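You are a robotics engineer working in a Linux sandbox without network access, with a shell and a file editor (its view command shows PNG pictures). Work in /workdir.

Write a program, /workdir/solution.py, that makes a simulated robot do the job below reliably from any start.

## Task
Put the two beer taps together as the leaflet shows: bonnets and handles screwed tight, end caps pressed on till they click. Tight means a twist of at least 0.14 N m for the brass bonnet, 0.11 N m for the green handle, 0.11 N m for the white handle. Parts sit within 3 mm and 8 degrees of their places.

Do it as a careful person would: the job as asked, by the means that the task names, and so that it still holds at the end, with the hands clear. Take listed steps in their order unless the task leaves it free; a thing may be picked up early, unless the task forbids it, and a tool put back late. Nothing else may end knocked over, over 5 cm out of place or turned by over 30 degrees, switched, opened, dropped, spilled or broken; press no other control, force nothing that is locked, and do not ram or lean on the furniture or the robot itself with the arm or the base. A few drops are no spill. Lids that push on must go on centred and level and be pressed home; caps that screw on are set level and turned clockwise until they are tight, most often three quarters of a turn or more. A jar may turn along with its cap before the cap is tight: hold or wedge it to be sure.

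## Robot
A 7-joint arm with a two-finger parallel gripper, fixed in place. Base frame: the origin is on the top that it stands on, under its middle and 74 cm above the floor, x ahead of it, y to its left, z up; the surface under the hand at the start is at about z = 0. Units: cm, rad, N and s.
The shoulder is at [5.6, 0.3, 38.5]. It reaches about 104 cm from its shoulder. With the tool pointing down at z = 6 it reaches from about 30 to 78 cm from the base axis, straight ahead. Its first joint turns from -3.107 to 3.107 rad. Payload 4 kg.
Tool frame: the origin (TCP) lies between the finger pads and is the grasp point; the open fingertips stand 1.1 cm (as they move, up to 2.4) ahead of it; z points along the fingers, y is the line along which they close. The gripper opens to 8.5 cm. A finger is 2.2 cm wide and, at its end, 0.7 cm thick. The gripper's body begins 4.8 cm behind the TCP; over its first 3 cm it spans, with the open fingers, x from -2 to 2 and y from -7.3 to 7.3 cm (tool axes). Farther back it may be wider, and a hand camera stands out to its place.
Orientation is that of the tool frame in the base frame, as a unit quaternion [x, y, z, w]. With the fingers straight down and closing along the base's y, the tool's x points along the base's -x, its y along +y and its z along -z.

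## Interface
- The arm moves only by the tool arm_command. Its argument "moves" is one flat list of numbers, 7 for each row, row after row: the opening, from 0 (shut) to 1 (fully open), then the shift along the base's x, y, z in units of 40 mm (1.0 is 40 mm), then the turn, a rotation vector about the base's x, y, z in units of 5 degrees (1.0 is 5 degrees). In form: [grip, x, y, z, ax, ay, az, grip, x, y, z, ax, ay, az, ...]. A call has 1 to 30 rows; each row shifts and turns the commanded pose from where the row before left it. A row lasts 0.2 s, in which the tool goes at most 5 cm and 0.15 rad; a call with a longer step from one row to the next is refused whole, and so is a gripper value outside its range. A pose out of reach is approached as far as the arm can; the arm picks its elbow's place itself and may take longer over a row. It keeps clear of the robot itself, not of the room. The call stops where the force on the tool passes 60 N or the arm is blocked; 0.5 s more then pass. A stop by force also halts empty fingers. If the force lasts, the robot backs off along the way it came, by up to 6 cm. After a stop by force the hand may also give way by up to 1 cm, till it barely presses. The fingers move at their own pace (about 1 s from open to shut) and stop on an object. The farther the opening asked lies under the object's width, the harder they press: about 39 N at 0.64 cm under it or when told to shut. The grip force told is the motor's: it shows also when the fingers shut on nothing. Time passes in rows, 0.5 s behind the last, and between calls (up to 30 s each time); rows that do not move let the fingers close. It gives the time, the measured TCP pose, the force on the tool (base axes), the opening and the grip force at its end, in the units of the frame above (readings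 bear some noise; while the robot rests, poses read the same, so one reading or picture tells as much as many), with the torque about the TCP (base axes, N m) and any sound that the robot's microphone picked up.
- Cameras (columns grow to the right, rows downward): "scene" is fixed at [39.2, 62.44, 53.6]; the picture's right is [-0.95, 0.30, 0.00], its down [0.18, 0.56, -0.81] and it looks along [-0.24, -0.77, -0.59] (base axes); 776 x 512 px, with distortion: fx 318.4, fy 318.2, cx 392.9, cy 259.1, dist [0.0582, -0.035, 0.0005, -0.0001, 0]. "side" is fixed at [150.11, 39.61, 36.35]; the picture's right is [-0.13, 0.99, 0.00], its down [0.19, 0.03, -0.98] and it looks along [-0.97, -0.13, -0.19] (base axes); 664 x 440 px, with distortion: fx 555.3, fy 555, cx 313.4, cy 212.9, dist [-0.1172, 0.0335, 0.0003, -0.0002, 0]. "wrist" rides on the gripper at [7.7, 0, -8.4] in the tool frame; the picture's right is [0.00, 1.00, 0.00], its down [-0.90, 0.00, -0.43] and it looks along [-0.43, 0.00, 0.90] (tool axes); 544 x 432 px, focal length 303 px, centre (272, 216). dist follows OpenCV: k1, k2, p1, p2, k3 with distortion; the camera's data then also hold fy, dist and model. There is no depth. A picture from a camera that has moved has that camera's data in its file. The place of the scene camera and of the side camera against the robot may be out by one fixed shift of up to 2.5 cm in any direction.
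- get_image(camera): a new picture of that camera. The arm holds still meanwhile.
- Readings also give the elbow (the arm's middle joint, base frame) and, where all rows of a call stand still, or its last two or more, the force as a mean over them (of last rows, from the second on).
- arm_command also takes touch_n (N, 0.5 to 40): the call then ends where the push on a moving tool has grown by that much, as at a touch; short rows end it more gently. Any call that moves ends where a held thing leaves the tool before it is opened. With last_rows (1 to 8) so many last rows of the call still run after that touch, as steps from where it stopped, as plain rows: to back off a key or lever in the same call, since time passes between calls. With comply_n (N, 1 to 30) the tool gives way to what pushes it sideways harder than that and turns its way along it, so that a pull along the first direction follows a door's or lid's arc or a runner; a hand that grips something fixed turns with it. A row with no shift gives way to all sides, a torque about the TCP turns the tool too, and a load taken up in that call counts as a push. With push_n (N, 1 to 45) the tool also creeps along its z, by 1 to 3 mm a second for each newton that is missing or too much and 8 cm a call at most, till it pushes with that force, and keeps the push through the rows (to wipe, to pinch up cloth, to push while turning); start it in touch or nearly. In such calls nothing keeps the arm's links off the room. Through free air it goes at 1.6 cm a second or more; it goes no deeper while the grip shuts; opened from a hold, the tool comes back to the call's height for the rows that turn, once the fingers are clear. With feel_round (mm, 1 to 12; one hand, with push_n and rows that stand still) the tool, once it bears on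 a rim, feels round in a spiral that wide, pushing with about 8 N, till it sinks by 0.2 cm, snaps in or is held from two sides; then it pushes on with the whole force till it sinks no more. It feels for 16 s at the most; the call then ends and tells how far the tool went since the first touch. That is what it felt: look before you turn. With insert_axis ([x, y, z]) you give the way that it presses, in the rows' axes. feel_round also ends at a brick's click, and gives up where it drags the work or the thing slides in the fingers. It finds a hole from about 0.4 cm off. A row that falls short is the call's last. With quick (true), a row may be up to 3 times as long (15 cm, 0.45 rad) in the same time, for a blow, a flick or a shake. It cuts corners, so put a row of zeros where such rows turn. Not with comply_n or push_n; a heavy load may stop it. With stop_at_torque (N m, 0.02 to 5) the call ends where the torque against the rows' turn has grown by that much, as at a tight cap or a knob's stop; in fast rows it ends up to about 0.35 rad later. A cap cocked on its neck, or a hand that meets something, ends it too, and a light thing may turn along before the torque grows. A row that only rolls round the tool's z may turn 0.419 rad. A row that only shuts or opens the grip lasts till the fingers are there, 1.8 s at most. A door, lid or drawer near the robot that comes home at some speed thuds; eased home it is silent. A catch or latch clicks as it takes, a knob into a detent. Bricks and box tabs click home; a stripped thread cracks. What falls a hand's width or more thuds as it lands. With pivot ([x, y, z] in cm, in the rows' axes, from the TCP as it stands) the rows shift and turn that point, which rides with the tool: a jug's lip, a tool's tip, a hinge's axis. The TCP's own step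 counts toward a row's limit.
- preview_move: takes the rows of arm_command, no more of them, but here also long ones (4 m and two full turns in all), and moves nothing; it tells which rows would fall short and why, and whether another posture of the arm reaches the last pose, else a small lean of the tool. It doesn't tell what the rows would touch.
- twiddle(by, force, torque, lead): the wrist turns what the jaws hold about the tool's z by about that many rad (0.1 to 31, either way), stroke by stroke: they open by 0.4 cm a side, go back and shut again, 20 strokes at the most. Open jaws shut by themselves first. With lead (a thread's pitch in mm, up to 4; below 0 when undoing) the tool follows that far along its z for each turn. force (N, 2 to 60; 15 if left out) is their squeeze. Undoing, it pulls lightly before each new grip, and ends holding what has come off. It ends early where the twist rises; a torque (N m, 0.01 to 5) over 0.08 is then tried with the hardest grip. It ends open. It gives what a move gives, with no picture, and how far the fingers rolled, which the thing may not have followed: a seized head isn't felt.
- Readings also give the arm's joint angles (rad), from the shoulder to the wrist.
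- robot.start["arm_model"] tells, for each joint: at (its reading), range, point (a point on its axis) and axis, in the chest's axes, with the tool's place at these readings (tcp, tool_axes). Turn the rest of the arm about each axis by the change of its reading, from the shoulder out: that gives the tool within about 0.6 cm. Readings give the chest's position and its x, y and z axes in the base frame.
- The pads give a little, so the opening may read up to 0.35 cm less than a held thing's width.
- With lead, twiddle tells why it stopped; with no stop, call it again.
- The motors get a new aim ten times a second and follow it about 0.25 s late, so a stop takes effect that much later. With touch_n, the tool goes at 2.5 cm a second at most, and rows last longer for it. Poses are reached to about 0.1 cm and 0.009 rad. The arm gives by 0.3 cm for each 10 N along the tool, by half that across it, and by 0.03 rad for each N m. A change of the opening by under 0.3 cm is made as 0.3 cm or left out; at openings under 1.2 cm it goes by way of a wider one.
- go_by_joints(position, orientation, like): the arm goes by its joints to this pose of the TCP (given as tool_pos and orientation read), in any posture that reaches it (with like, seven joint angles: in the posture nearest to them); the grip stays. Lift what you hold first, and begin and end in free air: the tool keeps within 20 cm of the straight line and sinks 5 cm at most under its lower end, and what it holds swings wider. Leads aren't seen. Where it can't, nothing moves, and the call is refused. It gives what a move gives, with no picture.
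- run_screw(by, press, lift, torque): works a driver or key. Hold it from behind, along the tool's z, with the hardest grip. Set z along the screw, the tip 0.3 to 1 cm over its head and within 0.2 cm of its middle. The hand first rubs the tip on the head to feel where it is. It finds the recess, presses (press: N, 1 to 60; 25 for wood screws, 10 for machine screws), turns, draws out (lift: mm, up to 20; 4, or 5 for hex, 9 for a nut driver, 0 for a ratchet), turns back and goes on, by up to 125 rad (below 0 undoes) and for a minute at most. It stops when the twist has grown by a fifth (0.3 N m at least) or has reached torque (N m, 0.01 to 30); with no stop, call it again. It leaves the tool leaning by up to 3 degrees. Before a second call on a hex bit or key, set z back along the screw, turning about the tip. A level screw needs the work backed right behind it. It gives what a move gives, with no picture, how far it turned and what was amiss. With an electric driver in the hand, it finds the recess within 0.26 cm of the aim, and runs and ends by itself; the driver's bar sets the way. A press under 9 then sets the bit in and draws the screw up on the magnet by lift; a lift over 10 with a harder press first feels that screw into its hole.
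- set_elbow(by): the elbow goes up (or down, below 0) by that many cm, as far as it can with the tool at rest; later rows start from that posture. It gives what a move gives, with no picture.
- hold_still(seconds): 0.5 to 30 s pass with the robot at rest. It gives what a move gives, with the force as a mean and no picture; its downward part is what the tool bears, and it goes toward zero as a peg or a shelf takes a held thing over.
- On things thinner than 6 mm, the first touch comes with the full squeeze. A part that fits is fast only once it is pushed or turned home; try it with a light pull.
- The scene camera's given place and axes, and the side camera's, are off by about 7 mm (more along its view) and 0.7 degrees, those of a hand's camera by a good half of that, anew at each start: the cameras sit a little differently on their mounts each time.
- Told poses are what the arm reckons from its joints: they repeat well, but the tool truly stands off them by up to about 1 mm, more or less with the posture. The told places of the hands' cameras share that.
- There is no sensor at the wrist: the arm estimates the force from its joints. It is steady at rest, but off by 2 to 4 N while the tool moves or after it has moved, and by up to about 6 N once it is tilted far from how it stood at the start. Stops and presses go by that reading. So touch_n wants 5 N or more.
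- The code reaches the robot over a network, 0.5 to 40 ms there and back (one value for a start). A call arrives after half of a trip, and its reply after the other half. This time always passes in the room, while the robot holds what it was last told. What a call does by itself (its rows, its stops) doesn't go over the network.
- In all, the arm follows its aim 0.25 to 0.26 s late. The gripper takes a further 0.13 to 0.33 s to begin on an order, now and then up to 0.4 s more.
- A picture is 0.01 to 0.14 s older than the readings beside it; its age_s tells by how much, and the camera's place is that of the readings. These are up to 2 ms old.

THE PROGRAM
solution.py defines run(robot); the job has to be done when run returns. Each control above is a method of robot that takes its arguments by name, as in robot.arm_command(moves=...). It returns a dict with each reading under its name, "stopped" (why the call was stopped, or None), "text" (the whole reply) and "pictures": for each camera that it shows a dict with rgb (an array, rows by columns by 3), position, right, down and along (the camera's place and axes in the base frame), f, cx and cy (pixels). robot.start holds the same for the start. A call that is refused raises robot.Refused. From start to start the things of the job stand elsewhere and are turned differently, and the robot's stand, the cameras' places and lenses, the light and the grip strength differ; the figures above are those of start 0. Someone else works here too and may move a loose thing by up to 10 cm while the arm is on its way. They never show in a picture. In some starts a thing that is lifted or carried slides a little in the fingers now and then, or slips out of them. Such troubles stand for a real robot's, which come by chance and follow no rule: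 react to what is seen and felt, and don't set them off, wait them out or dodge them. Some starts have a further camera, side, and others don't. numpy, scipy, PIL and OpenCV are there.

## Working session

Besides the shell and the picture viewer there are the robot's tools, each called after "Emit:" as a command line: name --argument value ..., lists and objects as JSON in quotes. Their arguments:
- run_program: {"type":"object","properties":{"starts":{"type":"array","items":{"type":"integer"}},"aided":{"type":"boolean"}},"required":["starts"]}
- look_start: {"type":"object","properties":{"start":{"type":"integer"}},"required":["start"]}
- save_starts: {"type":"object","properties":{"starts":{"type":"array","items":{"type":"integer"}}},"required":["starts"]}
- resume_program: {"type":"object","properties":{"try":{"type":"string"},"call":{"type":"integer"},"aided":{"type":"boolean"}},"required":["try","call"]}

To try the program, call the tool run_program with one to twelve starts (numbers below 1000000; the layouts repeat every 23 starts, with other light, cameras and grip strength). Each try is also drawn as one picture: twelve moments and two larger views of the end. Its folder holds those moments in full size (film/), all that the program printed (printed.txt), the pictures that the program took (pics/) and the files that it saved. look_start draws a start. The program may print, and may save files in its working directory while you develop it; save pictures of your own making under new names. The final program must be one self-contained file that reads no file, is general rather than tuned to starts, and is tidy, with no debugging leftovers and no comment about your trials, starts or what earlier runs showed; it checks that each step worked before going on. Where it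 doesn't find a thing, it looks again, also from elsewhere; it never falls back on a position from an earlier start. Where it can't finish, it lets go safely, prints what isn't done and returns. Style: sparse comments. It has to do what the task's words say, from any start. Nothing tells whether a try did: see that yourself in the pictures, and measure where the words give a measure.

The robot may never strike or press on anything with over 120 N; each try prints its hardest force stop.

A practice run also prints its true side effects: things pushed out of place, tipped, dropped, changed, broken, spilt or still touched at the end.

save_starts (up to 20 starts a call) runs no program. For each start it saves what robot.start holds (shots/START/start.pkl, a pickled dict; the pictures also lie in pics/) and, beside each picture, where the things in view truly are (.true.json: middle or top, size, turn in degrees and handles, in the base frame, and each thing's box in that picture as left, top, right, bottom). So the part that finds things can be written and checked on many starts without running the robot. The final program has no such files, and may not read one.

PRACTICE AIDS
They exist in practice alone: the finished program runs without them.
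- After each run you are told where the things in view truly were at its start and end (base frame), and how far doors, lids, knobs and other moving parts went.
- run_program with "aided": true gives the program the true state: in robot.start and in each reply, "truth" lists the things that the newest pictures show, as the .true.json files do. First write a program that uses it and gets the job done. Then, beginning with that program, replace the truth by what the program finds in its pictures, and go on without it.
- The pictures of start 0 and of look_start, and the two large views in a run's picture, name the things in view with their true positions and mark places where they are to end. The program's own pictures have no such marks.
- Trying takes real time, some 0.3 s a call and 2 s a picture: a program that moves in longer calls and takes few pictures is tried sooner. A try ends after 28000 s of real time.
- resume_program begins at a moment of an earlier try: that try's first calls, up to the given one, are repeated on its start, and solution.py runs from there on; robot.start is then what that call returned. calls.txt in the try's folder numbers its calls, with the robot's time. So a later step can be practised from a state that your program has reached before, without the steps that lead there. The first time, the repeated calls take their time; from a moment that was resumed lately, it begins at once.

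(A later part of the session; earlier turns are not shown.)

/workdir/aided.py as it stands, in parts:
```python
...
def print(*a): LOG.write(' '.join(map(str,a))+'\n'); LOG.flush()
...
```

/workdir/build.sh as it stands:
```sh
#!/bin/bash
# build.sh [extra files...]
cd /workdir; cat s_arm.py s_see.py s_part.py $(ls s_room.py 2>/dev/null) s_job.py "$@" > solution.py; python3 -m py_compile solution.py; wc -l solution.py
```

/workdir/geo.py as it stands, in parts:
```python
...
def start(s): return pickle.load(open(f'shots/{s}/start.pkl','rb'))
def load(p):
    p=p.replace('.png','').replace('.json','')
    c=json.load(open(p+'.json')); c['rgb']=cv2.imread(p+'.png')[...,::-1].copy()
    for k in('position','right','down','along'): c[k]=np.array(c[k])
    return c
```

```bash
cd /workdir && cat s_part.py | head -150; cat mont.py; cat last.sh lg.sh rs.sh tl.sh
```

```text
# A turned part: (radius, height) profile and the radii of the holes in its lower and upper face.
Shape = namedtuple("Shape", "profile holes")
RING_SHAPE = Shape([(0.84, 0), (0.875, 0.1), (0.875, 0.7), (0.84, 0.8)], (0.46, 0.46))
COLLAR_SHAPE = Shape([(0.89, 0), (0.93, 0.16), (0.93, 1.24), (0.89, 1.4)], (0.45, 0.45))
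BONNET_SHAPE = Shape([(1.42, 0), (1.49, 2), (1.31, 2.8)], (0.95, 0.46))
HANDLE_SHAPE = Shape([(0.97, 0), (1.1, 3), (1.36, 4.5), (1.44, 7.2), (1.37, 7.5), (0.25, 7.5), (0.25, 8.2)], (0.4, 0))
CAP_SHAPE = Shape([(1.49, 0), (1.49, 1.24), (1, 1.6), (0.05, 1.85)], (0.3, 0))


def shape_outline(shape, foot, axis, eye, spacing=0.15):
    """Points and tangents of the edges that the part shows to the eye."""
    profile = np.array(shape.profile, float)
    height = (eye - foot) @ axis
    towards = eye - foot - height * axis + 1e-6
    distance = norm(towards)
    frame = np.array([towards / distance, np.cross(axis, towards / distance), axis])
    faces = np.diff(profile, axis=0)[:, ::-1] * [1, -1]
    faces = np.vstack([[0, -1], faces / norm(faces)[:, None], [0, 1]])
    points, tangents = [], []

    def circle(radius, z, keep):
        angle = np.linspace(0, 2 * np.pi, int(2 * np.pi * radius / spacing) + 1, endpoint=False)
        c, s = np.cos(angle), np.sin(angle)
        shown = keep(lambda n: n[0] * (distance * c - radius) + n[1] * (height - z) > 0)
        points.append(np.stack([radius * c, radius * s, z + 0 * c], 1)[shown])
        tangents.append(np.stack([-s, c, 0 * c], 1)[shown])

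    for (radius, z), below, above in zip(profile, faces, faces[1:]):
        sharp = below @ above < 0.75
        circle(radius, z, lambda seen: (seen(below) | seen(above)) & (sharp | (seen(below) != seen(above))))
    for radius, z, face in zip(shape.holes, profile[[0, -1], 1], faces[[0, -1]]):
        if radius:
            circle(radius, z, lambda seen: seen(face))
    for start, end, face in zip(profile, profile[1:], faces[1:]):
        c = (start[0] * face[0] - face[1] * (height - start[1])) / (distance * face[0] + 1e-9)
        for s in np.sqrt(max(0, 1 - c * c)) * np.array([-1, 1]) if abs(c) < 1 else ():
            a, b = (np.array([r * c, r * s, z]) for r, z in (start, end))
            n = int(norm(b - a) * abs(s) * distance / norm(eye - foot) / spacing) + 1
            points.append(a + (b - a) * (np.arange(n)[:, None] + 0.5) / n)
            tangents.append(np.tile((b - a) / norm(b - a), (n, 1)))
    points, tangents = np.vstack(points), np.vstack(tangents)
    sight = np.array([distance, 0, height]) - points
    probe = points[:, None] + (sight / norm(sight)[:, None])[:, None] * np.linspace(0.3, 7, 16)[:, None]
    inside = norm(probe[..., :2]) < np.interp(probe[..., 2], profile[:, 1], profile[:, 0], 0, 0) - 0.06
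    shown = ~inside.any(1)
    return foot + points[shown] @ frame, tangents[shown] @ frame


def grid_search(score, spans, steps, halvings=4):
    """The offsets that score best: a grid over +-spans, then a climb; a span of zero stays put."""
    def best_of(centre, counts, steps):
        axes = [np.arange(-n, n + 1) * step for n, step in zip(counts, steps)]
        trials = centre + np.stack(np.meshgrid(*axes), -1).reshape(-1, len(axes))
        scores = np.concatenate([score(trials[i:i + 1000]) for i in range(0, len(trials), 1000)])
        return trials[scores.argmax()], scores.max()

    spans, steps = np.array(spans, float), np.array(steps, float)
    best, top = best_of(0, (spans / steps + 0.01).astype(int), steps)
    for _ in range(halvings):
        steps /= 2
        for _ in range(4):
            last = top
            best, top = best_of(best, (spans > 0).astype(int), steps)
            if top < last + 1e-4:
                break
    return best, top


def fit_shape(views, shape, foot, axis, directions, spans, step=0.1, masked=True, doubt=0., rate=np.mean):
    """Slide the part's outline along the directions until it fits; returns its foot and the fit's strength."""
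    outlines = [shape_outline(shape, foot, axis, view.eye) for view in views]

    def score(trials):
        total = 0
        for view, (points, tangents) in zip(views, outlines):
            moved = points + (trials @ directions)[:, None]
            match = view.edge_match(moved, tangents)
            total += rate(match * view.sample(view.clear, view.project(moved)) if masked else match, 1)
        return total / len(views) - doubt * norm(trials)

    offsets, strength = grid_search(score, spans, [step] * len(spans))
    return foot + offsets @ directions, strength


def rest_height(shape, axis):
    """How high the part's foot lies over what the part rests on."""
    return max(radius * norm(axis[:2]) - z * axis[2] for radius, z in shape.profile)


def find_shape(views, shape, near):
    """Fit a part that lies any way up on or over the ground at near; returns its foot, its axis and the strength."""
    radius, height = np.max(shape.profile, 0)
    reach = 0.8 + 0.25 * height

    def explained(match, axis):
        return (np.tanh(1.5 * match) - 0.4).sum(axis) / (60 * radius + 6 * height)

    def fit(axis, middle, spans, step):
        guess = middle - axis * height / 2
        foot, strength = fit_shape(views, shape, guess, axis, np.eye(3), spans, step, rate=explained)
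        afloat = max(0, abs(foot[2] - rest_height(shape, axis) - near[2]) - 0.2)
        return foot, axis, strength * (1.15 if abs(axis[2]) > 0.9999 else 1) - 0.15 * afloat

    axes = [-tool_axes(yaw, tilt)[:, 2] for tilt, step in ((0, 360), (35, 45), (90, 15), (145, 45), (180, 360))
            for yaw in range(0, 360, step)]
    middles = [near + UP * (rest_height(shape, axis) + axis[2] * height / 2) for axis in axes]
    fits = [fit(axis, middle, [reach, reach, 1.2], reach / 10 + 0.05) for axis, middle in zip(axes, middles)]
    results = []
    for best in sorted(fits, key=lambda fit: -fit[2])[:5]:
        for angle in (16, 8, 8, 4, 2):
            foot, axis, _ = best
            turns = Rotation.from_rotvec(angle * np.vstack([np.eye(3), -np.eye(3)]), degrees=True)
            best = max([best] + [fit(turned, foot + axis * height / 2, [0.2] * 3, 0.1) for turned in turns.apply(axis)],
                       key=lambda fit: fit[2])
        results.append(best)
    return max(results, key=lambda fit: fit[2])


def tint_of(views, shape, foot, axis):
    """The part's typical tint, taken a little inside its outline."""
    middle = foot + axis * shape.profile[-1][1] / 2
    inside = [view.project(0.8 * shape_outline(shape, foot, axis, view.eye)[0] + 0.2 * middle) for view in views]
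    return np.median(np.vstack([tint(view.sample(view.log, uv)) for view, uv in zip(views, inside)]), 0)


def rectangle(x, y, z, width, depth, spacing, corner=0.):
    """Points and tangents along the sides of a level rectangle."""
    rows = []
    for along, length, across in ((np.array([1., 0, 0]), width, depth), (np.array([0., 1, 0]), depth, width)):
        n = int(length / spacing) + 1
        for t in (np.arange(n) + 0.5) / n - 0.5:
            for side in (-0.5, 0.5):
                rows.append([*([x, y, z] + along * t * (length - 2 * corner) + np.cross(UP, along) * side * across),
                             *along])
    return rows


PAN_WIRE = np.array(rectangle(0, 0, 2.15, 17.8, 8.5, 0.4, 0.5) + rectangle(0, 0, 2.15, 17.25, 7.95, 0.4, 0.4)
                    + rectangle(-8.2, 0, 1.7, 0.8, 7.2, 0.4) + rectangle(8.2, 0, 1.7, 0.8, 7.2, 0.4))
GRID_DETAIL = np.array([row for i in range(-6, 7) for row in rectangle(1.2 * i, 0, 0.4, 0.4, 4.8, 1)]
                       + rectangle(0, -3.35, 1.8, 2.2, 0.7, 0.25) + rectangle(0, 3.35, 1.8, 2.2, 0.7, 0.25))
GRID_WIRE = np.vstack([rectangle(0, 0, 0.4, 16.9, 7.6, 0.25), GRID_DETAIL])


def fit_wire(views, wire, foot, axes, spans, steps):
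    """Shift and turn the wire model (own axes: x, y, z, then turns about them) until it fits the pictures."""
    def placed(trials):
        return foot + trials[:, :3] @ axes.T, axes @ Rotation.from_rotvec(trials[:, 3:], degrees=True).as_matrix()
import sys,cv2,numpy as np
# mont.py out cols scale files...
def mont(ims,cols,sc=1,labels=None):
    ims=[cv2.resize(i,None,fx=sc,fy=sc,interpolation=cv2.INTER_CUBIC if sc>1 else cv2.INTER_AREA) for i in ims]
    h=max(i.shape[0] for i in ims);w=max(i.shape[1] for i in ims)
    rows=-(-len(ims)//cols);o=np.zeros((rows*h,cols*w,3),np.uint8)
    for k,i in enumerate(ims):
        if i.ndim==2: i=np.dstack([i]*3)
        i=np.ascontiguousarray(i)
        if labels: cv2.putText(i,str(labels[k]),(3,14),0,.5,(0,255,255),1)
        o[k//cols*h:k//cols*h+i.shape[0],k%cols*w:k%cols*w+i.shape[1]]=i
    return o
if __name__=='__main__':
    f=sys.argv[4:]
    cv2.imwrite(sys.argv[1],mont([cv2.imread(x) for x in f],int(sys.argv[2]),float(sys.argv[3]),[x.split('/')[-1][:-4] for x in f]))
ls -d /workdir/runs/* | tail -${1:-1}
#!/bin/bash
# lg.sh run.start from-pattern [lines]
r=${1%.*}; s=${1#*.}; f=$(printf "/workdir/runs/%03d_start%s/log.txt" $r $s)
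grep -A${3:-40} -m1 -- "$2" $f | sed 's/stopped in row \([0-9]*\): the force on the tool changed by as much as was.*/touch\1/; s/  */ /g' | cut -c1-${4:-170}
#!/bin/bash
# condensed recovery log
r=${1%.*}; s=${1#*.}; f=$(printf "/workdir/runs/%03d_start%s/log.txt" $r $s)
grep "^==\|WHERE\|RESULT\|!!\|find_shape\|best_grasp\|set_aside\|slipped\|Traceback\|Error" $f | sed 's/  */ /g; s/TRUE \[[^]]*\] y[-0-9.]* \(t[0-9]*\) rel.*/\1/; s/cpu.*//; s/best_grasp -> (\[[^]]*\]/bg/; s/find_shape -> (\[[^]]*\]/fs/; s/WHERE \[.\[[^]]*\]/@/; s/board \[[^]]*\]//; s/ yaw [-0-9.]*.\]//; s/ call [0-9]*//' | tr '\n' ';' | sed 's/==/\n==/g' | cut -c1-${2:-700}
#!/bin/bash
r=${1%.*}; s=${1#*.}; f=$(printf "/workdir/runs/%03d_start%s/log.txt" $r $s)
grep -v "touch_n': 10\|fit_plates\|in_place\|find_wire\|find_plate" $f | sed 's/stopped in row \([0-9]*\): the force on the tool changed.*/T\1/; s/  */ /g; s/rel \[.*//; s/cpu.*//; s/(view view)//; s/arm {.touch_n.: \([0-9]*\)}/t\1/; s/ F \[/ F[/; s/find_tray -> .*TRUE/seen TRUE/; s/stopped in row//' | cut -c1-110 | sed -n "${2:-1},${3:-60}p"
```

```bash
cd /workdir && ./build.sh d_log.py && wc -l solution.py && python3 mont.py v/c58.png 2 1.3 runs/046_start58/pics/475_wrist.png runs/046_start58/pics/483_wrist.png runs/046_start58/pics/488_wrist.png runs/046_start58/pics/505_wrist.png
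```

```text
1372 solution.py
1372 solution.py
```

View /workdir/v/c58.png

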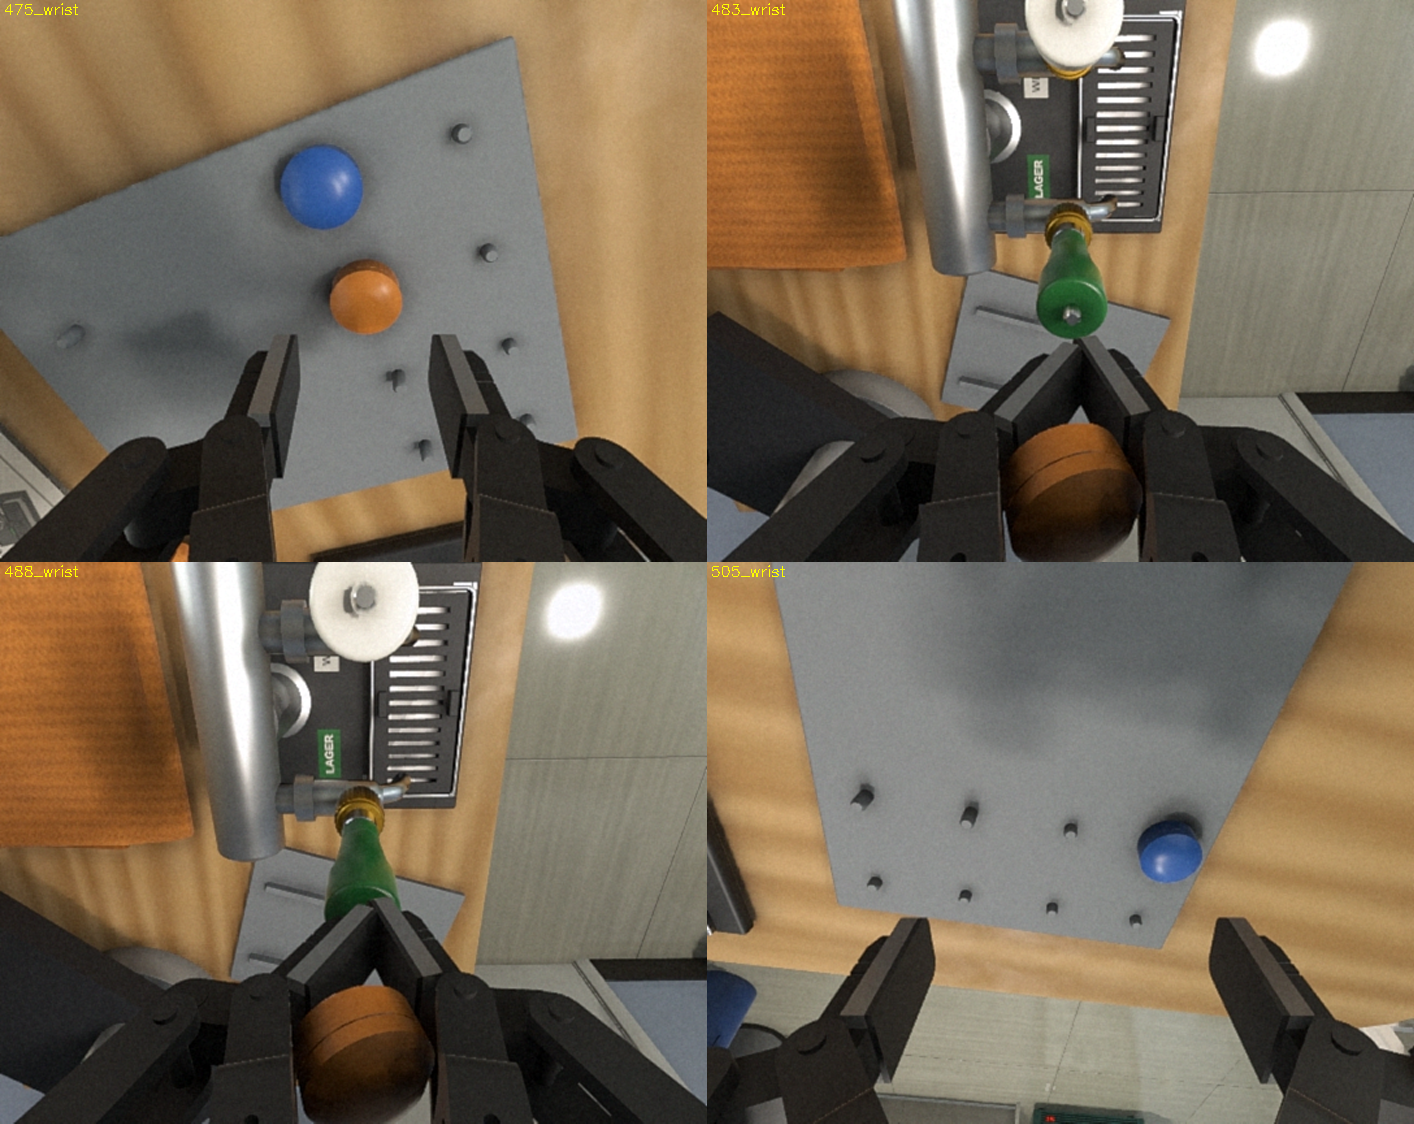

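Emit:
run_program --starts '[58,60,65]' --aided true

```text
start 58: the program ran to its end; ended at 1091 s after 483 calls; force stops 0; side effects: none; picture: runs/047_start58/film.png
truly, at the start (base frame, cm): tap tower middle [49.4, 8.2, 11.2], turned 44.0 degrees; drip pan middle [30.9, -16.4, 2.1], turned 28.0 degrees; drip grid middle [25.1, -5.3, 3.1], turned 28.0 degrees; rubber seal middle [66.7, 18.3, 1.4], turned 44.0 degrees; friction ring middle [73.9, 25.3, 1.4], turned 44.0 degrees; steel collar middle [62.9, 22.3, 1.7], turned 44.0 degrees; rubber seal middle [70.3, 21.8, 1.4], turned 44.0 degrees; friction ring middle [77.5, 28.8, 1.4], turned 44.0 degrees; steel collar middle [66.5, 25.8, 1.7], turned 44.0 degrees; brass bonnet middle [60.2, 28.7, 2.4], turned 44.0 degrees; green handle middle [62.5, 40.7, 5.1], turned 44.0 degrees; orange end cap middle [70.1, 29.3, 1.9], turned 44.0 degrees; brass bonnet middle [67.4, 35.7, 2.4], turned 44.0 degrees; white handle middle [55.3, 33.8, 5.1], turned 44.0 degrees; blue end cap middle [73.7, 32.7, 1.9], turned 44.0 degrees; orange t-shirt middle [27.9, 31.3, 1.3], its own corners (two of the hem, then the upper outer ends) [[16.6, 32.6, 2.5], [26.8, 42.9, 2.4], [23.3, 29.7, 1.0], [30.0, 34.8, 0.5]], the middle of its top edge [34.3, 25.0, 0.6], 22% lying open
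truly, at the end (base frame, cm): tap tower middle [49.4, 8.2, 11.2], turned 44.0 degrees; drip pan middle [53.6, 4.1, 2.3], turned 44.0 degrees; drip grid middle [53.4, 4.1, 3.8], turned 44.0 degrees; rubber seal middle [46.2, 4.3, 18.1], turned 47.0 degrees; friction ring middle [46.1, 4.4, 18.9], turned 69.0 degrees; steel collar middle [46.2, 4.4, 20.5], turned 69.0 degrees; rubber seal middle [53.4, 11.4, 18.1], turned 101.0 degrees; friction ring middle [53.3, 11.3, 18.9], turned 79.0 degrees; steel collar middle [53.3, 11.3, 20.5], turned 66.0 degrees; brass bonnet middle [46.2, 4.4, 18.4], turned 49.0 degrees; green handle middle [46.2, 4.4, 25.3], turned 57.0 degrees; orange end cap middle [46.2, 4.4, 29.6], turned 73.0 degrees; brass bonnet middle [53.3, 11.4, 18.4], turned 46.0 degrees; white handle middle [53.3, 11.4, 25.3], turned 56.0 degrees; blue end cap middle [53.3, 11.4, 29.6], turned 62.0 degrees
truly, parts that move: left curtain slides from 0 (shut) to 806 (open) mm: 644.6 at the start, 644.6 to 644.6 on the way, 644.6 at the end

start 60: the program ran to its end; ended at 1031 s after 453 calls; force stops 0; side effects: none; picture: runs/047_start60/film.png
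truly, at the start (base frame, cm): tap tower middle [48.8, 11.2, 11.2], turned 35.0 degrees; drip pan middle [35.9, -15.2, 2.1], turned 52.0 degrees; drip grid middle [26.1, -7.4, 3.1], turned 52.0 degrees; rubber seal middle [67.1, 18.3, 1.4], turned 43.0 degrees; friction ring middle [74.4, 25.1, 1.4], turned 43.0 degrees; steel collar middle [63.3, 22.3, 1.7], turned 43.0 degrees; rubber seal middle [70.7, 21.7, 1.4], turned 43.0 degrees; friction ring middle [78.0, 28.6, 1.4], turned 43.0 degrees; steel collar middle [66.9, 25.7, 1.7], turned 43.0 degrees; brass bonnet middle [60.7, 28.7, 2.4], turned 43.0 degrees; green handle middle [63.2, 40.7, 5.1], turned 43.0 degrees; orange end cap middle [70.6, 29.1, 1.9], turned 43.0 degrees; brass bonnet middle [68.0, 35.6, 2.4], turned 43.0 degrees; white handle middle [55.9, 33.9, 5.1], turned 43.0 degrees; blue end cap middle [74.2, 32.6, 1.9], turned 43.0 degrees; orange t-shirt middle [27.9, 31.3, 1.3], its own corners (two of the hem, then the upper outer ends) [[16.6, 32.6, 2.5], [26.8, 42.9, 2.4], [23.3, 29.7, 1.0], [30.1, 34.7, 0.5]], the middle of its top edge [34.3, 25.0, 0.6], 22% lying open
truly, at the end (base frame, cm): tap tower middle [48.8, 11.2, 11.2], turned 35.0 degrees; drip pan middle [52.2, 6.4, 2.3], turned 35.0 degrees; drip grid middle [52.1, 6.5, 3.8], turned 35.0 degrees; rubber seal middle [45.1, 7.9, 18.1], turned 39.0 degrees; friction ring middle [45.0, 7.9, 18.9], turned 58.0 degrees; steel collar middle [45.0, 7.9, 20.5], turned 57.0 degrees; rubber seal middle [53.3, 13.6, 18.1], turned 84.0 degrees; friction ring middle [53.2, 13.6, 18.9], turned 73.0 degrees; steel collar middle [53.2, 13.6, 20.5], turned 55.0 degrees; brass bonnet middle [45.0, 7.9, 18.4], turned 38.0 degrees; green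 handle middle [45.0, 7.9, 25.3], turned 46.0 degrees; orange end cap middle [45.0, 7.9, 29.6], turned 62.0 degrees; brass bonnet middle [53.2, 13.6, 18.4], turned 35.0 degrees; white handle middle [53.2, 13.6, 25.3], turned 48.0 degrees; blue end cap middle [53.2, 13.6, 29.6], turned 52.0 degrees

start 65: the program ran to its end; ended at 987 s after 453 calls; force stops 0; side effects: none; picture: runs/047_start65/film.png
truly, at the start (base frame, cm): tap tower middle [50.1, 9.4, 11.2], turned 47.0 degrees; drip pan middle [33.8, -10.6, 2.1], turned 43.0 degrees; drip grid middle [25.3, -1.4, 3.1], turned 43.0 degrees; rubber seal middle [66.9, 18.5, 1.4], turned 45.0 degrees; friction ring middle [74.0, 25.6, 1.4], turned 45.0 degrees; steel collar middle [63.0, 22.4, 1.7], turned 45.0 degrees; rubber seal middle [70.4, 22.1, 1.4], turned 45.0 degrees; friction ring middle [77.5, 29.1, 1.4], turned 45.0 degrees; steel collar middle [66.5, 26.0, 1.7], turned 45.0 degrees; brass bonnet middle [60.2, 28.8, 2.4], turned 45.0 degrees; green handle middle [62.3, 40.8, 5.1], turned 45.0 degrees; orange end cap middle [70.1, 29.5, 1.9], turned 45.0 degrees; brass bonnet middle [67.3, 35.9, 2.4], turned 45.0 degrees; white handle middle [55.2, 33.8, 5.1], turned 45.0 degrees; blue end cap middle [73.6, 33.0, 1.9], turned 45.0 degrees; orange t-shirt middle [27.9, 31.3, 1.3], its own corners (two of the hem, then the upper outer ends) [[16.6, 32.6, 2.5], [26.8, 42.9, 2.4], [23.3, 29.7, 1.0], [30.0, 34.8, 0.5]], the middle of its top edge [34.3, 25.0, 0.6], 22% lying open
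truly, at the end (base frame, cm): tap tower middle [50.1, 9.4, 11.2], turned 47.0 degrees; drip pan middle [54.4, 5.5, 2.3], turned 48.0 degrees; drip grid middle [54.3, 5.4, 3.8], turned 48.0 degrees; rubber seal middle [47.1, 5.4, 18.2], turned 53.0 degrees; friction ring middle [47.0, 5.4, 19.0], turned 68.0 degrees; steel collar middle [47.0, 5.4, 20.5], turned 72.0 degrees; rubber seal middle [53.8, 12.7, 18.1], turned 49.0 degrees; friction ring middle [53.9, 12.7, 18.9], turned 72.0 degrees; steel collar middle [53.9, 12.7, 20.5], turned 69.0 degrees; brass bonnet middle [47.1, 5.4, 18.4], turned 47.0 degrees; green handle middle [47.1, 5.4, 25.3], turned 58.0 degrees; orange end cap middle [47.1, 5.4, 29.6], turned 68.0 degrees; brass bonnet middle [53.9, 12.7, 18.4], turned 51.0 degrees; white handle middle [53.9, 12.7, 25.3], turned 63.0 degrees; blue end cap middle [53.9, 12.7, 29.6], turned 66.0 degrees
truly, parts that move: left curtain slides from 0 (shut) to 806 (open) mm: 644.6 at the start, 644.6 to 644.6 on the way, 644.6 at the end
```

```bash
cd /workdir && cat runs/046_start58/pics/483_wrist.json; echo; cat runs/046_start58/pics/475_wrist.json; echo; grep -A45 "== orange cap" runs/047_start58/log.txt | cut -c1-200; cat s_room.py | head -90
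cat > solution.py <<'EOF'
import numpy as np
def show(tag, r):
    t = [x for x in r.get('truth', []) if 'orange end' in x['name']]
    print(tag, r['clock'], r['tool_pos'], r['orientation'], 'F', r['contact_force'], 'gap', r['finger_gap'], 'gf', r['grasp_force'], r['stopped'], r.get('heard'), [(x['centre'], x['tilt']) for x in t])
def run(robot):
    show('start', robot.start)
    print(robot.start['text'])
    show('pic', robot.get_image(camera='wrist'))
    for k in range(3):
        r = robot.arm_command(moves=[2.28 / 8.5, 0, 0, 0, 0, 0, 0]); show('still', r)
        show('pic', robot.get_image(camera='wrist'))
EOF
```

```text
{"position": [51.58, 9.68, 42.39], "right": [0.6981, -0.7159, 0.0001], "down": [-0.646, -0.6299, 0.4313], "along": [-0.3087, -0.3013, -0.9022], "f": 302.6, "cx": 272.0, "cy": 216.0, "age_s": 0.118}
{"position": [77.08, 32.43, 16.69], "right": [0.4133, -0.9106, -0.0029], "down": [-0.8207, -0.3738, 0.4322], "along": [-0.3946, -0.1762, -0.9018], "f": 302.6, "cx": 272.0, "cy": 216.0, "age_s": 0.107}
== orange cap call 426 t 1016.4
      best_grasp -> ([70.21 29.14  8.31] (204.41 0))  TRUE [70.1, 29.2, 1.9] y44.0 t0 rel [24.56 -1.1  31.3 ] j[ 0.5 -0. ]
      fit_shape -> ([70.11 29.17  1.  ] 1.56)  cpu 0.0
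        #431 arm {'touch_n': 10} [70.   29.11  4.24] F [1.7, 0.6, 2.4] gap 4.32    
        #432 arm {'touch_n': 10} [70.07 29.11  3.67] F [0.2, -1.0, 1.7] gap 4.32    
        #433 arm {'touch_n': 10} [70.08 29.13  3.33] F [0.9, -0.6, 1.0] gap 4.32    
      take -> None  TRUE [70.0, 29.2, 1.9] y44.0 t0 rel [-0.09 -0.07  1.47] j[1.4 0. ]
    pick -> True  TRUE [70.0, 29.2, 1.9] y44.0 t0 rel [-0.09 -0.07  1.47] j[1.4 0. ]
  fetch -> None  TRUE [70.0, 29.2, 1.9] y44.0 t0 rel [-0.09 -0.07  1.47] j[1.4 0. ]
    carry -> None  TRUE [46.2, 4.4, 32.5] y73.0 t0 rel [ 0.05 -0.01  1.44] j[ 0.3 -0. ]
      fit_shape -> ([46.15  4.3  31.61] 1.68)  cpu 0.0
    look_at_held -> view hold [-0.06  0.    2.33] foot 31.61 TRUE [46.2, 4.4, 32.5] y73.0 t0 rel [ 0.05 -0.01  1.44] j[ 0.3 -0. ]
      fit_plates -> ({P(49.41 8.19 44.2)} [ 0.22 -0.37  0.03  0.32 -0.26  0.21  0.   -0.4 ] {34})  cpu 0.0
    in_place -> P(49.41 8.19 44.2)  TRUE [46.2, 4.4, 32.5] y73.0 t0 rel [ 0.05 -0.01  1.44] j[ 0.3 -0. ]
      #438 arm {'touch_n': 10} [46.96  3.56 32.98] F [0.3, -0.6, 1.3] gap 2.96    
      #439 arm {'touch_n': 10} [47.01  3.6  32.64] F [0.6, -1.5, 0.1] gap 2.96    
      #440 arm {'touch_n': 6} [46.99  3.59 31.76] F [0.4, -0.4, 1.1] gap 2.96   stopped in row 6: the force on the tool changed by as much as was aske 
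    feel_foot -> True hold [-0.06  0.    2.36] foot 30.95 TRUE [46.2, 4.4, 31.9] y73.0 t0 rel [ 0.   -0.03  1.41] j[ 0.3 -0. ]
      fit_shape -> ([46.18  4.33 30.95] 1.77)  cpu 0.0
    look_at_held -> view hold [-0.06  0.    2.36] foot 30.95 TRUE [46.2, 4.4, 31.9] y73.0 t0 rel [ 0.   -0.03  1.41] j[ 0.3 -0. ]
    #443 arm {'touch_n': 10} [46.24  4.36 32.52] F [-0.2, 1.3, 2.2] gap 2.96    
    #444 arm {'touch_n': 10} [46.3   4.37 32.28] F [-0.6, 1.2, 2.6] gap 2.96    
    #445 arm {'touch_n': 7} [46.26  4.36 31.18] F [-2.1, 1.1, 3.6] gap 2.96   stopped in row 7: the force on the tool changed by as much as was aske 
  thread -> None hold [-0.06  0.    2.36] foot 28.82 TRUE [46.2, 4.4, 29.8] y73.0 t0 rel [-0.01 -0.07  1.38] j[ 0.3 -0. ]
    #446 arm {'push_n': 16} [46.23  4.34 31.05] F [-4.9, 0.3, 15.2] gap 2.96  HEARD snap  
  drive -> True hold [-0.06  0.    2.36] foot 28.69 TRUE [46.2, 4.4, 29.6] y73.0 t0 rel [ 0.02 -0.07  1.45] j[ 0.3 -0. ]
    #450 arm {'touch_n': 16} [46.2   4.31 32.98] F [0.0, 0.7, 2.0] gap 0.0   stopped in row 7: the force on the tool changed by as much as was aske 
      clicked -> True  TRUE [46.2, 4.4, 29.6] y73.0 t0 rel [ 0.05 -0.05  3.38] j[ 0.3 -0.1]
      clicked -> True  TRUE [46.2, 4.4, 29.6] y73.0 t0 rel [ 0.05 -0.05  3.38] j[ 0.3 -0.1]
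      clicked -> True  TRUE [46.2, 4.4, 29.6] y73.0 t0 rel [ 0.05 -0.05  3.38] j[ 0.3 -0.1]
      clicked -> True  TRUE [46.2, 4.4, 29.6] y73.0 t0 rel [ 0.05 -0.05  3.38] j[ 0.3 -0.1]
    click -> None  TRUE [46.2, 4.4, 29.6] y73.0 t0 rel [ 0.05 -0.05  3.38] j[ 0.3 -0.1]
  feel_top -> 30.59  TRUE [46.2, 4.4, 29.6] y73.0 t0 rel [ 0.02 -0.01  6.88] j[ 0.3 -0.1]
  clicked -> True  TRUE [46.2, 4.4, 29.6] y73.0 t0 rel [ 0.02 -0.01  6.88] j[ 0.3 -0.1]
assemble -> None  TRUE [46.2, 4.4, 29.6] y73.0 t0 rel [ 0.02 -0.01  6.88] j[ 0.3 -0.1]
== blue cap call 453 t 1050.1
      best_grasp -> ([73.24 32.32  8.4 ] (205.67 -8))  TRUE [73.6, 32.6, 1.9] y44.0 t0 rel [39.23 -1.14 34.72] j[ 0.3 -0.1]
      fit_shape -> ([73.62 32.54  1.  ] 1.45)  cpu 0.0
        #458 arm {'touch_n': 10} [73.47 32.52  4.44] F [-0.5, 0.0, 2.2] gap 4.36    
        #459 arm {'touch_n': 10} [73.49 32.52  3.92] F [-0.8, 0.6, 2.0] gap 4.36    
        #460 arm {'touch_n': 10} [73.51 32.56  3.58] F [-0.5, 0.5, 2.5] gap 4.36    
      take -> None  TRUE [73.6, 32.7, 1.9] y44.0 t0 rel [-0.1  -0.08  1.68] j[1.4 0. ]
    pick -> True  TRUE [73.6, 32.7, 1.9] y44.0 t0 rel [-0.1  -0.08  1.68] j[1.4 0. ]
  fetch -> None  TRUE [73.6, 32.7, 1.9] y44.0 t0 rel [-0.1  -0.08  1.68] j[1.4 0. ]
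    carry -> None  TRUE [53.4, 11.4, 32.5] y62.0 t0 rel [-0.08  0.01  1.67] j[ 0.4 -0.1]
      fit_shape -> ([53.35 11.35 31.6 ] 1.44)  cpu 0.0


STEM_PLACES = ((-5, -0.5), (5, -0.5))
STEM_WIDTH, STEM_STEP, STEM_TIP, PIN_TIP = 0.8, 21.1, 22.4, 29.4
TRAY_PLACE = (0, -5.75)
TRAY_PLACE_FROM_FRONT = (0, -5.85)  # as it shows against the plate's outline in low views

# slot: its place on the board; seat: its foot's height when home; play: its way from there to the front stops;
# behind: how far back it is landed; grip: where the fingertips go on it.
Tray = namedtuple("Tray", "name wire detail slot seat play behind grip width turn lean")
PAN = Tray("drip pan", PAN_WIRE, PAN_WIRE, (0, -6.45, 1), 1.2, 0.18, 0.05, (0, -4.13, 0.8), 0.27, 180, 0)
GRID = Tray("drip grid", GRID_WIRE, GRID_DETAIL, (0, 6, 2.2), 2.9, 0.3, 0.35, (0, -3.32, 0.85), 2.2, 90, 15)

# waist: how far over its foot it is gripped; seat and top: its foot and upper face when home;
# slack: the tilt from which it rights itself when set down.
Kind = namedtuple("Kind", "shape width waist seat top torque slack")
SEAL = Kind(RING_SHAPE, 1.78, 0.4, 17.7, 18.5, 0, 40)
RING = Kind(RING_SHAPE, 1.78, 0.4, 18.5, 19.3, 0, 40)
BONNET = Kind(BONNET_SHAPE, 3., 1.6, 17., 19.8, 0.25, 20)
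COLLAR = Kind(COLLAR_SHAPE, 1.89, 0.7, 19.8, 21.2, 0, 25)
HANDLE = Kind(HANDLE_SHAPE, 2.86, 5.6, 21.2, 28.7, 0.19, 5)
CAP = Kind(CAP_SHAPE, 3., 0.62, 28.7, 30.55, 0, 25)

Part = namedtuple("Part", "name kind colour tap slot")
PARTS = [Part("first seal", SEAL, BLACK, 0, (-7.5, -10)), Part("second seal", SEAL, BLACK, 1, (-2.5, -10)),
         Part("first friction ring", RING, WHITE, 0, (2.5, -10)),
         Part("second friction ring", RING, WHITE, 1, (7.5, -10)),
         Part("first bonnet", BONNET, BRASS, 0, (-5, 2)), Part("second bonnet", BONNET, BRASS, 1, (5, 2)),
         Part("first collar", COLLAR, GREY, 0, (-7.5, -4.5)), Part("second collar", COLLAR, GREY, 1, (-2.5, -4.5)),
         Part("green handle", HANDLE, GREEN, 0, (5, 9)), Part("white handle", HANDLE, WHITE, 1, (-5, 9)),
         Part("orange cap", CAP, ORANGE, 0, (2.5, -4.5)), Part("blue cap", CAP, BLUE, 1, (7.5, -4.5))]


def has_colour(views, part, foot, axis):
    """Tell the part from those of the same shape."""
    seen = tint_of(views, part.kind.shape, foot, axis)
    colours = [other.colour for other in PARTS if other.kind.shape == part.kind.shape]
    return min(colours, key=lambda colour: norm(seen - paint(colour))) == part.colour


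def block(*sides):
    return np.stack(np.meshgrid(*sides, indexing="ij"), -1).reshape(-1, len(sides))


def hand_points(gap):
    """Points on the fingers, the gripper's body, the camera and the wrist, in the tool frame."""
    pad, tip = gap / 2, tip_lead(gap)
    half = np.vstack([block((-1.1, -0.4, 0.4, 1.1), (pad, pad + 0.7), tip - np.arange(0, 4, 0.8)),
                      block((-1.8, 1.8), (pad + 1, pad + 2.6), (tip - 4, -3.4)),
                      block((-2, 2), (0, 2.5, pad + 3.1), (-4.8, -7)),
                      block((-5.5, -2.5, 3, 6.5, 10), (0, 2.2, 4.5), (-7.2, -11)),
                      block((-4, 0, 4), (0, 4), (-15, -19, -23, -28))])
    return np.vstack([half, half * [1, -1, 1]])


class Room:
    """What the hand has to keep clear of: flat tops, round rods, the leaflet and whatever is behind the table."""

    def __init__(self, tower, board, tray_board, skyline, waiting):
        self.tower, self.board = tower, board
        self.tops = [(pose, plate.size, plate.top) for pose, plate in zip((tower, board, tray_board), PLATES)]
        self.tops.append((tower.moved(*TRAY_PLACE), (17.8, 8.5), 3.35))
        rods = [(tower(0, 7.5, 0), tower(0, 7.5, 15), 3.2), (tower(-7, 7.5, 15.5), tower(7, 7.5, 15.5), 3.3),
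                (at_height(SHOULDER, 0), SHOULDER, 8)]
        for (x, y), side in zip(STEM_PLACES, (-1, 1)):
            rods += [(tower(x, 7, 15.5), tower(x, y, 15.5), 2.4), (tower(x, -2, 14), tower(x, -3.4, 11.5), 1.6),
                     (tower(x, y, 17), tower(x, y, skyline - 1), 2),
                     (tower(-0.7, TRAY_PLACE[1] + 3.35 * side, 4.2), tower(0.7, TRAY_PLACE[1] + 3.35 * side, 4.2), 0.6),
                     (tray_board(5.5 * side, 2, 1.7), tray_board(5.5 * side, 10, 1.7), 0.7)]
        for part in PARTS:
            radius, height = np.max(part.kind.shape.profile, 0) if part in waiting else (0.2, 1)
            rods.append((board(*part.slot, 1.2), board(*part.slot, max(1.3, 1 + height - 0.7 * radius)), radius + 0.1))
        self.starts, self.ends, self.radii = (np.array(column) for column in zip(*rods))

    def ground(self, points):
        return np.max([top * (abs(pose.local(points)[..., :2]) < np.array(size) / 2).all(-1)
                       for pose, size, top in self.tops], 0)

    def clearance(self, points):
        lines, offsets = self.ends - self.starts, points[:, None] - self.starts
        along = np.clip((offsets * lines).sum(-1) / norm(lines) ** 2, 0, 1)
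        x, y, z = self.board.local(points).T
        leaflet = np.max([19.5 + 0.55 * z - y, z - 29, -14 - x], 0)
        return min((norm(offsets - along[..., None] * lines) - self.radii).min(), leaflet.min(),
                   (points[:, 2] - self.ground(points)).min() + 0.5, 32 - self.tower.local(points)[:, 1].max())

    def clearance_along(self, places, yaw, lean, gap):
        """The least room that the hand has on straight lines through the places."""
        way = np.vstack([np.linspace(a, b, int(norm(b - a) / 1.5) + 2) for a, b in zip(places, places[1:])])
        return self.clearance((way[:, None] + hand_points(gap) @ tool_axes(yaw, lean).T).reshape(-1, 3))
```

Emit:
resume_program --try "046_start58" --call 430 --aided true

```text
start 58: the program crashed; ended at 987 s after 1 calls; force stops 0; side effects: tap cap orange is still touched; picture: runs/048_start58/film.png
truly, at the start (base frame, cm): tap tower middle [49.4, 8.2, 11.2], turned 44.0 degrees; drip pan middle [30.9, -16.4, 2.1], turned 28.0 degrees; drip grid middle [25.1, -5.3, 3.1], turned 28.0 degrees; rubber seal middle [66.7, 18.3, 1.4], turned 44.0 degrees; friction ring middle [73.9, 25.3, 1.4], turned 44.0 degrees; steel collar middle [62.9, 22.3, 1.7], turned 44.0 degrees; rubber seal middle [70.3, 21.8, 1.4], turned 44.0 degrees; friction ring middle [77.5, 28.8, 1.4], turned 44.0 degrees; steel collar middle [66.5, 25.8, 1.7], turned 44.0 degrees; brass bonnet middle [60.2, 28.7, 2.4], turned 44.0 degrees; green handle middle [62.5, 40.7, 5.1], turned 44.0 degrees; orange end cap middle [70.1, 29.3, 1.9], turned 44.0 degrees; brass bonnet middle [67.4, 35.7, 2.4], turned 44.0 degrees; white handle middle [55.3, 33.8, 5.1], turned 44.0 degrees; blue end cap middle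 [73.7, 32.7, 1.9], turned 44.0 degrees; orange t-shirt middle [27.9, 31.3, 1.3], its own corners (two of the hem, then the upper outer ends) [[16.6, 32.6, 2.5], [26.8, 42.9, 2.4], [23.3, 29.7, 1.0], [30.0, 34.8, 0.5]], the middle of its top edge [34.3, 25.0, 0.6], 22% lying open
truly, at the end (base frame, cm): tap tower middle [49.4, 8.2, 11.2], turned 44.0 degrees; drip pan middle [53.5, 4.0, 2.3], turned 44.0 degrees; drip grid middle [53.4, 4.1, 3.8], turned 45.0 degrees; rubber seal middle [46.2, 4.3, 18.1], turned 47.0 degrees; friction ring middle [46.1, 4.4, 18.9], turned 68.0 degrees; steel collar middle [46.2, 4.4, 20.5], turned 68.0 degrees; rubber seal middle [53.4, 11.4, 18.1], turned 141.0 degrees; friction ring middle [53.3, 11.3, 18.9], turned 74.0 degrees; steel collar middle [53.3, 11.4, 20.5], turned 66.0 degrees; brass bonnet middle [46.2, 4.4, 18.4], turned 45.0 degrees; green handle middle [46.2, 4.4, 25.3], turned 56.0 degrees; orange end cap middle [70.1, 29.2, 1.9], turned 44.0 degrees; brass bonnet middle [53.3, 11.4, 18.4], turned 46.0 degrees; white handle middle [53.3, 11.4, 25.3], turned 58.0 degrees; blue end cap middle [73.7, 32.7, 1.9], turned 44.0 degrees; tap parts board middle [65.2, 30.7, 1.1], turned 44.0 degrees
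truly, parts that move: left curtain slides from 0 (shut) to 806 (open) mm: 644.6 at the start, 644.6 to 644.6 on the way, 644.6 at the end
start 987.2 [70.12, 29.11, 3.4] [0.977, 0.211, -0.001, -0.001] F [-0.9, 0.5, 1.5] gap 3.0 gf 26.4 None None [([70.1, 29.2, 1.9], 0)]
clock: 987.2
tool_pos: [70.12, 29.11, 3.4]
orientation: [0.977, 0.211, -0.001, -0.001]
contact_force: [-0.9, 0.5, 1.5]
mean force: [-0.85, 0.54, 0.6]
moment: [-0.31, -0.03, 0.08]
finger_gap: 3.0
grasp_force: 26.4
joint angles: [0.438, 1.384, 0.059, 0.574, -0.065, 1.185, 0.023]
elbow: [43.71, 17.11, 46.31]
joints allow a turn about the tool's z of: [3.316, -3.142]
chest position: [-0.0, -0.01, 38.49]
chest axes: [[1.0, 0.0, 0.0001], [0.0, 1.0, 0.0], [-0.0001, 0.0, 1.0]]
Traceback (most recent call last):
  File "solution.py", line 8, in run
    show('pic', robot.get_image(camera='wrist'))
    ~~~~^^^^^^^^^^^^^^^^^^^^^^^^^^^^^^^^^^^^^^^^
  File "solution.py", line 4, in show
    print(tag, r['clock'], r['tool_pos'], r['orientation'], 'F', r['contact_force'], 'gap', r['finger_gap'], 'gf', r['grasp_force'], r['stopped'], r.get('heard'), [(x['centre'], x['tilt']) for x in t])
               ~^^^^^^^^^
KeyError: 'clock'
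```

```bash
cd /workdir && cat > solution.py <<'EOF'
import numpy as np
def run(robot):
    print(robot.start['text'])
    r = robot.get_image(camera='wrist')
    print([(x['centre'], x['tilt']) for x in r.get('truth', []) if 'orange end' in x['name']])
    print([(x['centre'], x['tilt']) for x in robot.start.get('truth', []) if 'orange end' in x['name']])
EOF
```

```text
(no output)
```

Emit:
resume_program --try "046_start58" --call 431 --aided true

```text
start 58: the program ran to its end; ended at 988 s after 1 calls; force stops 0; side effects: tap cap orange is still touched; picture: runs/049_start58/film.png
truly, at the start (base frame, cm): tap tower middle [49.4, 8.2, 11.2], turned 44.0 degrees; drip pan middle [30.9, -16.4, 2.1], turned 28.0 degrees; drip grid middle [25.1, -5.3, 3.1], turned 28.0 degrees; rubber seal middle [66.7, 18.3, 1.4], turned 44.0 degrees; friction ring middle [73.9, 25.3, 1.4], turned 44.0 degrees; steel collar middle [62.9, 22.3, 1.7], turned 44.0 degrees; rubber seal middle [70.3, 21.8, 1.4], turned 44.0 degrees; friction ring middle [77.5, 28.8, 1.4], turned 44.0 degrees; steel collar middle [66.5, 25.8, 1.7], turned 44.0 degrees; brass bonnet middle [60.2, 28.7, 2.4], turned 44.0 degrees; green handle middle [62.5, 40.7, 5.1], turned 44.0 degrees; orange end cap middle [70.1, 29.3, 1.9], turned 44.0 degrees; brass bonnet middle [67.4, 35.7, 2.4], turned 44.0 degrees; white handle middle [55.3, 33.8, 5.1], turned 44.0 degrees; blue end cap middle [73.7, 32.7, 1.9], turned 44.0 degrees; orange t-shirt middle [27.9, 31.3, 1.3], its own corners (two of the hem, then the upper outer ends) [[16.6, 32.6, 2.5], [26.8, 42.9, 2.4], [23.3, 29.7, 1.0], [30.0, 34.8, 0.5]], the middle of its top edge [34.3, 25.0, 0.6], 22% lying open
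truly, at the end (base frame, cm): tap tower middle [49.4, 8.2, 11.2], turned 44.0 degrees; drip pan middle [53.5, 4.0, 2.3], turned 44.0 degrees; drip grid middle [53.4, 4.1, 3.8], turned 45.0 degrees; steel collar middle [46.2, 4.4, 20.5], turned 68.0 degrees; steel collar middle [53.3, 11.4, 20.5], turned 66.0 degrees; brass bonnet middle [46.2, 4.4, 18.4], turned 45.0 degrees; green handle middle [46.2, 4.4, 25.3], turned 56.0 degrees; orange end cap middle [70.2, 29.4, 6.7], turned 44.0 degrees; brass bonnet middle [53.3, 11.4, 18.4], turned 46.0 degrees; white handle middle [53.3, 11.4, 25.3], turned 58.0 degrees; blue end cap middle [73.7, 32.6, 1.9], turned 44.0 degrees; tap parts board middle [65.2, 30.7, 1.1], turned 44.0 degrees; tap leaflet middle [54.1, 58.3, 13.3], turned 45.0 degrees; orange t-shirt middle [27.9, 31.3, 1.3], its own corners (two of the hem, then the upper outer ends) [[16.6, 32.6, 2.5], [26.8, 42.9, 2.4], [23.3, 29.7, 1.0], [30.0, 34.8, 0.5]], the middle of its top edge [34.3, 25.0, 0.6], 22% lying open
clock: 988.3
tool_pos: [70.16, 29.3, 8.2]
orientation: [0.977, 0.211, -0.001, -0.001]
contact_force: [0.9, -1.7, -0.4]
moment: [0.16, 0.09, -0.14]
finger_gap: 3.0
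grasp_force: 26.2
joint angles: [0.44, 1.318, 0.058, 0.571, -0.061, 1.257, 0.021]
elbow: [43.12, 16.8, 49.02]
joints allow a turn about the tool's z of: [3.316, -3.142]
chest position: [-0.0, -0.01, 38.49]
chest axes: [[1.0, 0.0, 0.0], [0.0, 1.0, 0.0], [0.0, 0.0, 1.0]]
[([70.2, 29.4, 6.7], 0)]
[([70.2, 29.4, 6.7], 0)]
```

Emit:
resume_program --try "046_start58" --call 432 --aided true

```text
start 58: the program ran to its end; ended at 992 s after 1 calls; force stops 0; side effects: tap cap orange is still touched; picture: runs/050_start58/film.png
truly, at the start (base frame, cm): tap tower middle [49.4, 8.2, 11.2], turned 44.0 degrees; drip pan middle [30.9, -16.4, 2.1], turned 28.0 degrees; drip grid middle [25.1, -5.3, 3.1], turned 28.0 degrees; rubber seal middle [66.7, 18.3, 1.4], turned 44.0 degrees; friction ring middle [73.9, 25.3, 1.4], turned 44.0 degrees; steel collar middle [62.9, 22.3, 1.7], turned 44.0 degrees; rubber seal middle [70.3, 21.8, 1.4], turned 44.0 degrees; friction ring middle [77.5, 28.8, 1.4], turned 44.0 degrees; steel collar middle [66.5, 25.8, 1.7], turned 44.0 degrees; brass bonnet middle [60.2, 28.7, 2.4], turned 44.0 degrees; green handle middle [62.5, 40.7, 5.1], turned 44.0 degrees; orange end cap middle [70.1, 29.3, 1.9], turned 44.0 degrees; brass bonnet middle [67.4, 35.7, 2.4], turned 44.0 degrees; white handle middle [55.3, 33.8, 5.1], turned 44.0 degrees; blue end cap middle [73.7, 32.7, 1.9], turned 44.0 degrees; orange t-shirt middle [27.9, 31.3, 1.3], its own corners (two of the hem, then the upper outer ends) [[16.6, 32.6, 2.5], [26.8, 42.9, 2.4], [23.3, 29.7, 1.0], [30.0, 34.8, 0.5]], the middle of its top edge [34.3, 25.0, 0.6], 22% lying open
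truly, at the end (base frame, cm): tap tower middle [49.4, 8.2, 11.2], turned 44.0 degrees; drip pan middle [53.5, 4.0, 2.3], turned 44.0 degrees; drip grid middle [53.4, 4.1, 3.8], turned 45.0 degrees; steel collar middle [46.2, 4.4, 20.5], turned 68.0 degrees; steel collar middle [53.3, 11.4, 20.5], turned 66.0 degrees; brass bonnet middle [46.2, 4.4, 18.4], turned 45.0 degrees; green handle middle [46.2, 4.4, 25.3], turned 56.0 degrees; orange end cap middle [46.2, 4.4, 32.5], turned 64.0 degrees; brass bonnet middle [53.3, 11.4, 18.4], turned 46.0 degrees; white handle middle [53.3, 11.4, 25.3], turned 58.0 degrees; blue end cap middle [73.7, 32.6, 1.9], turned 44.0 degrees; drip tray board middle [27.9, -10.6, 1.1], turned 28.0 degrees
clock: 991.9
tool_pos: [46.15, 4.36, 33.93]
orientation: [0.926, 0.377, 0.0, 0.0]
contact_force: [0.9, 0.4, -0.6]
moment: [-0.13, 0.12, -0.21]
finger_gap: 3.0
grasp_force: 26.2
joint angles: [0.105, 0.295, -0.002, 1.733, 0.002, 1.114, 0.667]
elbow: [18.22, 0.7, 78.82]
joints allow a turn about the tool's z of: [4.887, -3.491]
chest position: [-0.0, -0.01, 38.49]
chest axes: [[1.0, 0.0, 0.0], [0.0, 1.0, 0.0], [0.0, 0.0, 1.0]]
[([46.2, 4.4, 32.5], 0)]
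[([46.2, 4.4, 32.5], 0)]
```

```bash
cd /workdir && ls runs/050_start58/pics | tail -5; cat runs/050_start58/calls.txt | tail -3; f=$(ls runs/050_start58/pics/*wrist.png | tail -1); python3 - <<'EOF'
import pickle
M = pickle.load(open('runs/047_start58/meta.pkl','rb'))
for i,m in enumerate(M[-8:]): print(len(M)-8+i, m['tag'], m['call'], m['gap'])
EOF
ls runs/047_start58/pics/*wrist.png | tail -8; python3 mont.py v/c58.png 2 1.3 $f runs/046_start58/pics/483_wrist.png $(ls runs/047_start58/pics/*wrist.png | tail -5 | head -2)
```

```text
484_wrist.json
484_wrist.png
431 988.3 s arm_command
432 991.9 s arm_command
433 991.9 s get_image
60 assemble/thread/look_at_held white handle 409 2.88
61 assemble/thread/look_at_held white handle 414 2.88
62 assemble/fetch/pick orange cap 430 4.32
63 assemble/thread/look_at_held orange cap 437 2.96
64 assemble/thread/look_at_held orange cap 442 2.96
65 assemble/fetch/pick blue cap 457 4.36
66 assemble/thread/look_at_held blue cap 464 3.0
67 assemble/thread/look_at_held blue cap 469 3.0
runs/047_start58/pics/457_wrist.png
runs/047_start58/pics/462_wrist.png
runs/047_start58/pics/479_wrist.png
runs/047_start58/pics/487_wrist.png
runs/047_start58/pics/492_wrist.png
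runs/047_start58/pics/507_wrist.png
runs/047_start58/pics/514_wrist.png
runs/047_start58/pics/519_wrist.png
```

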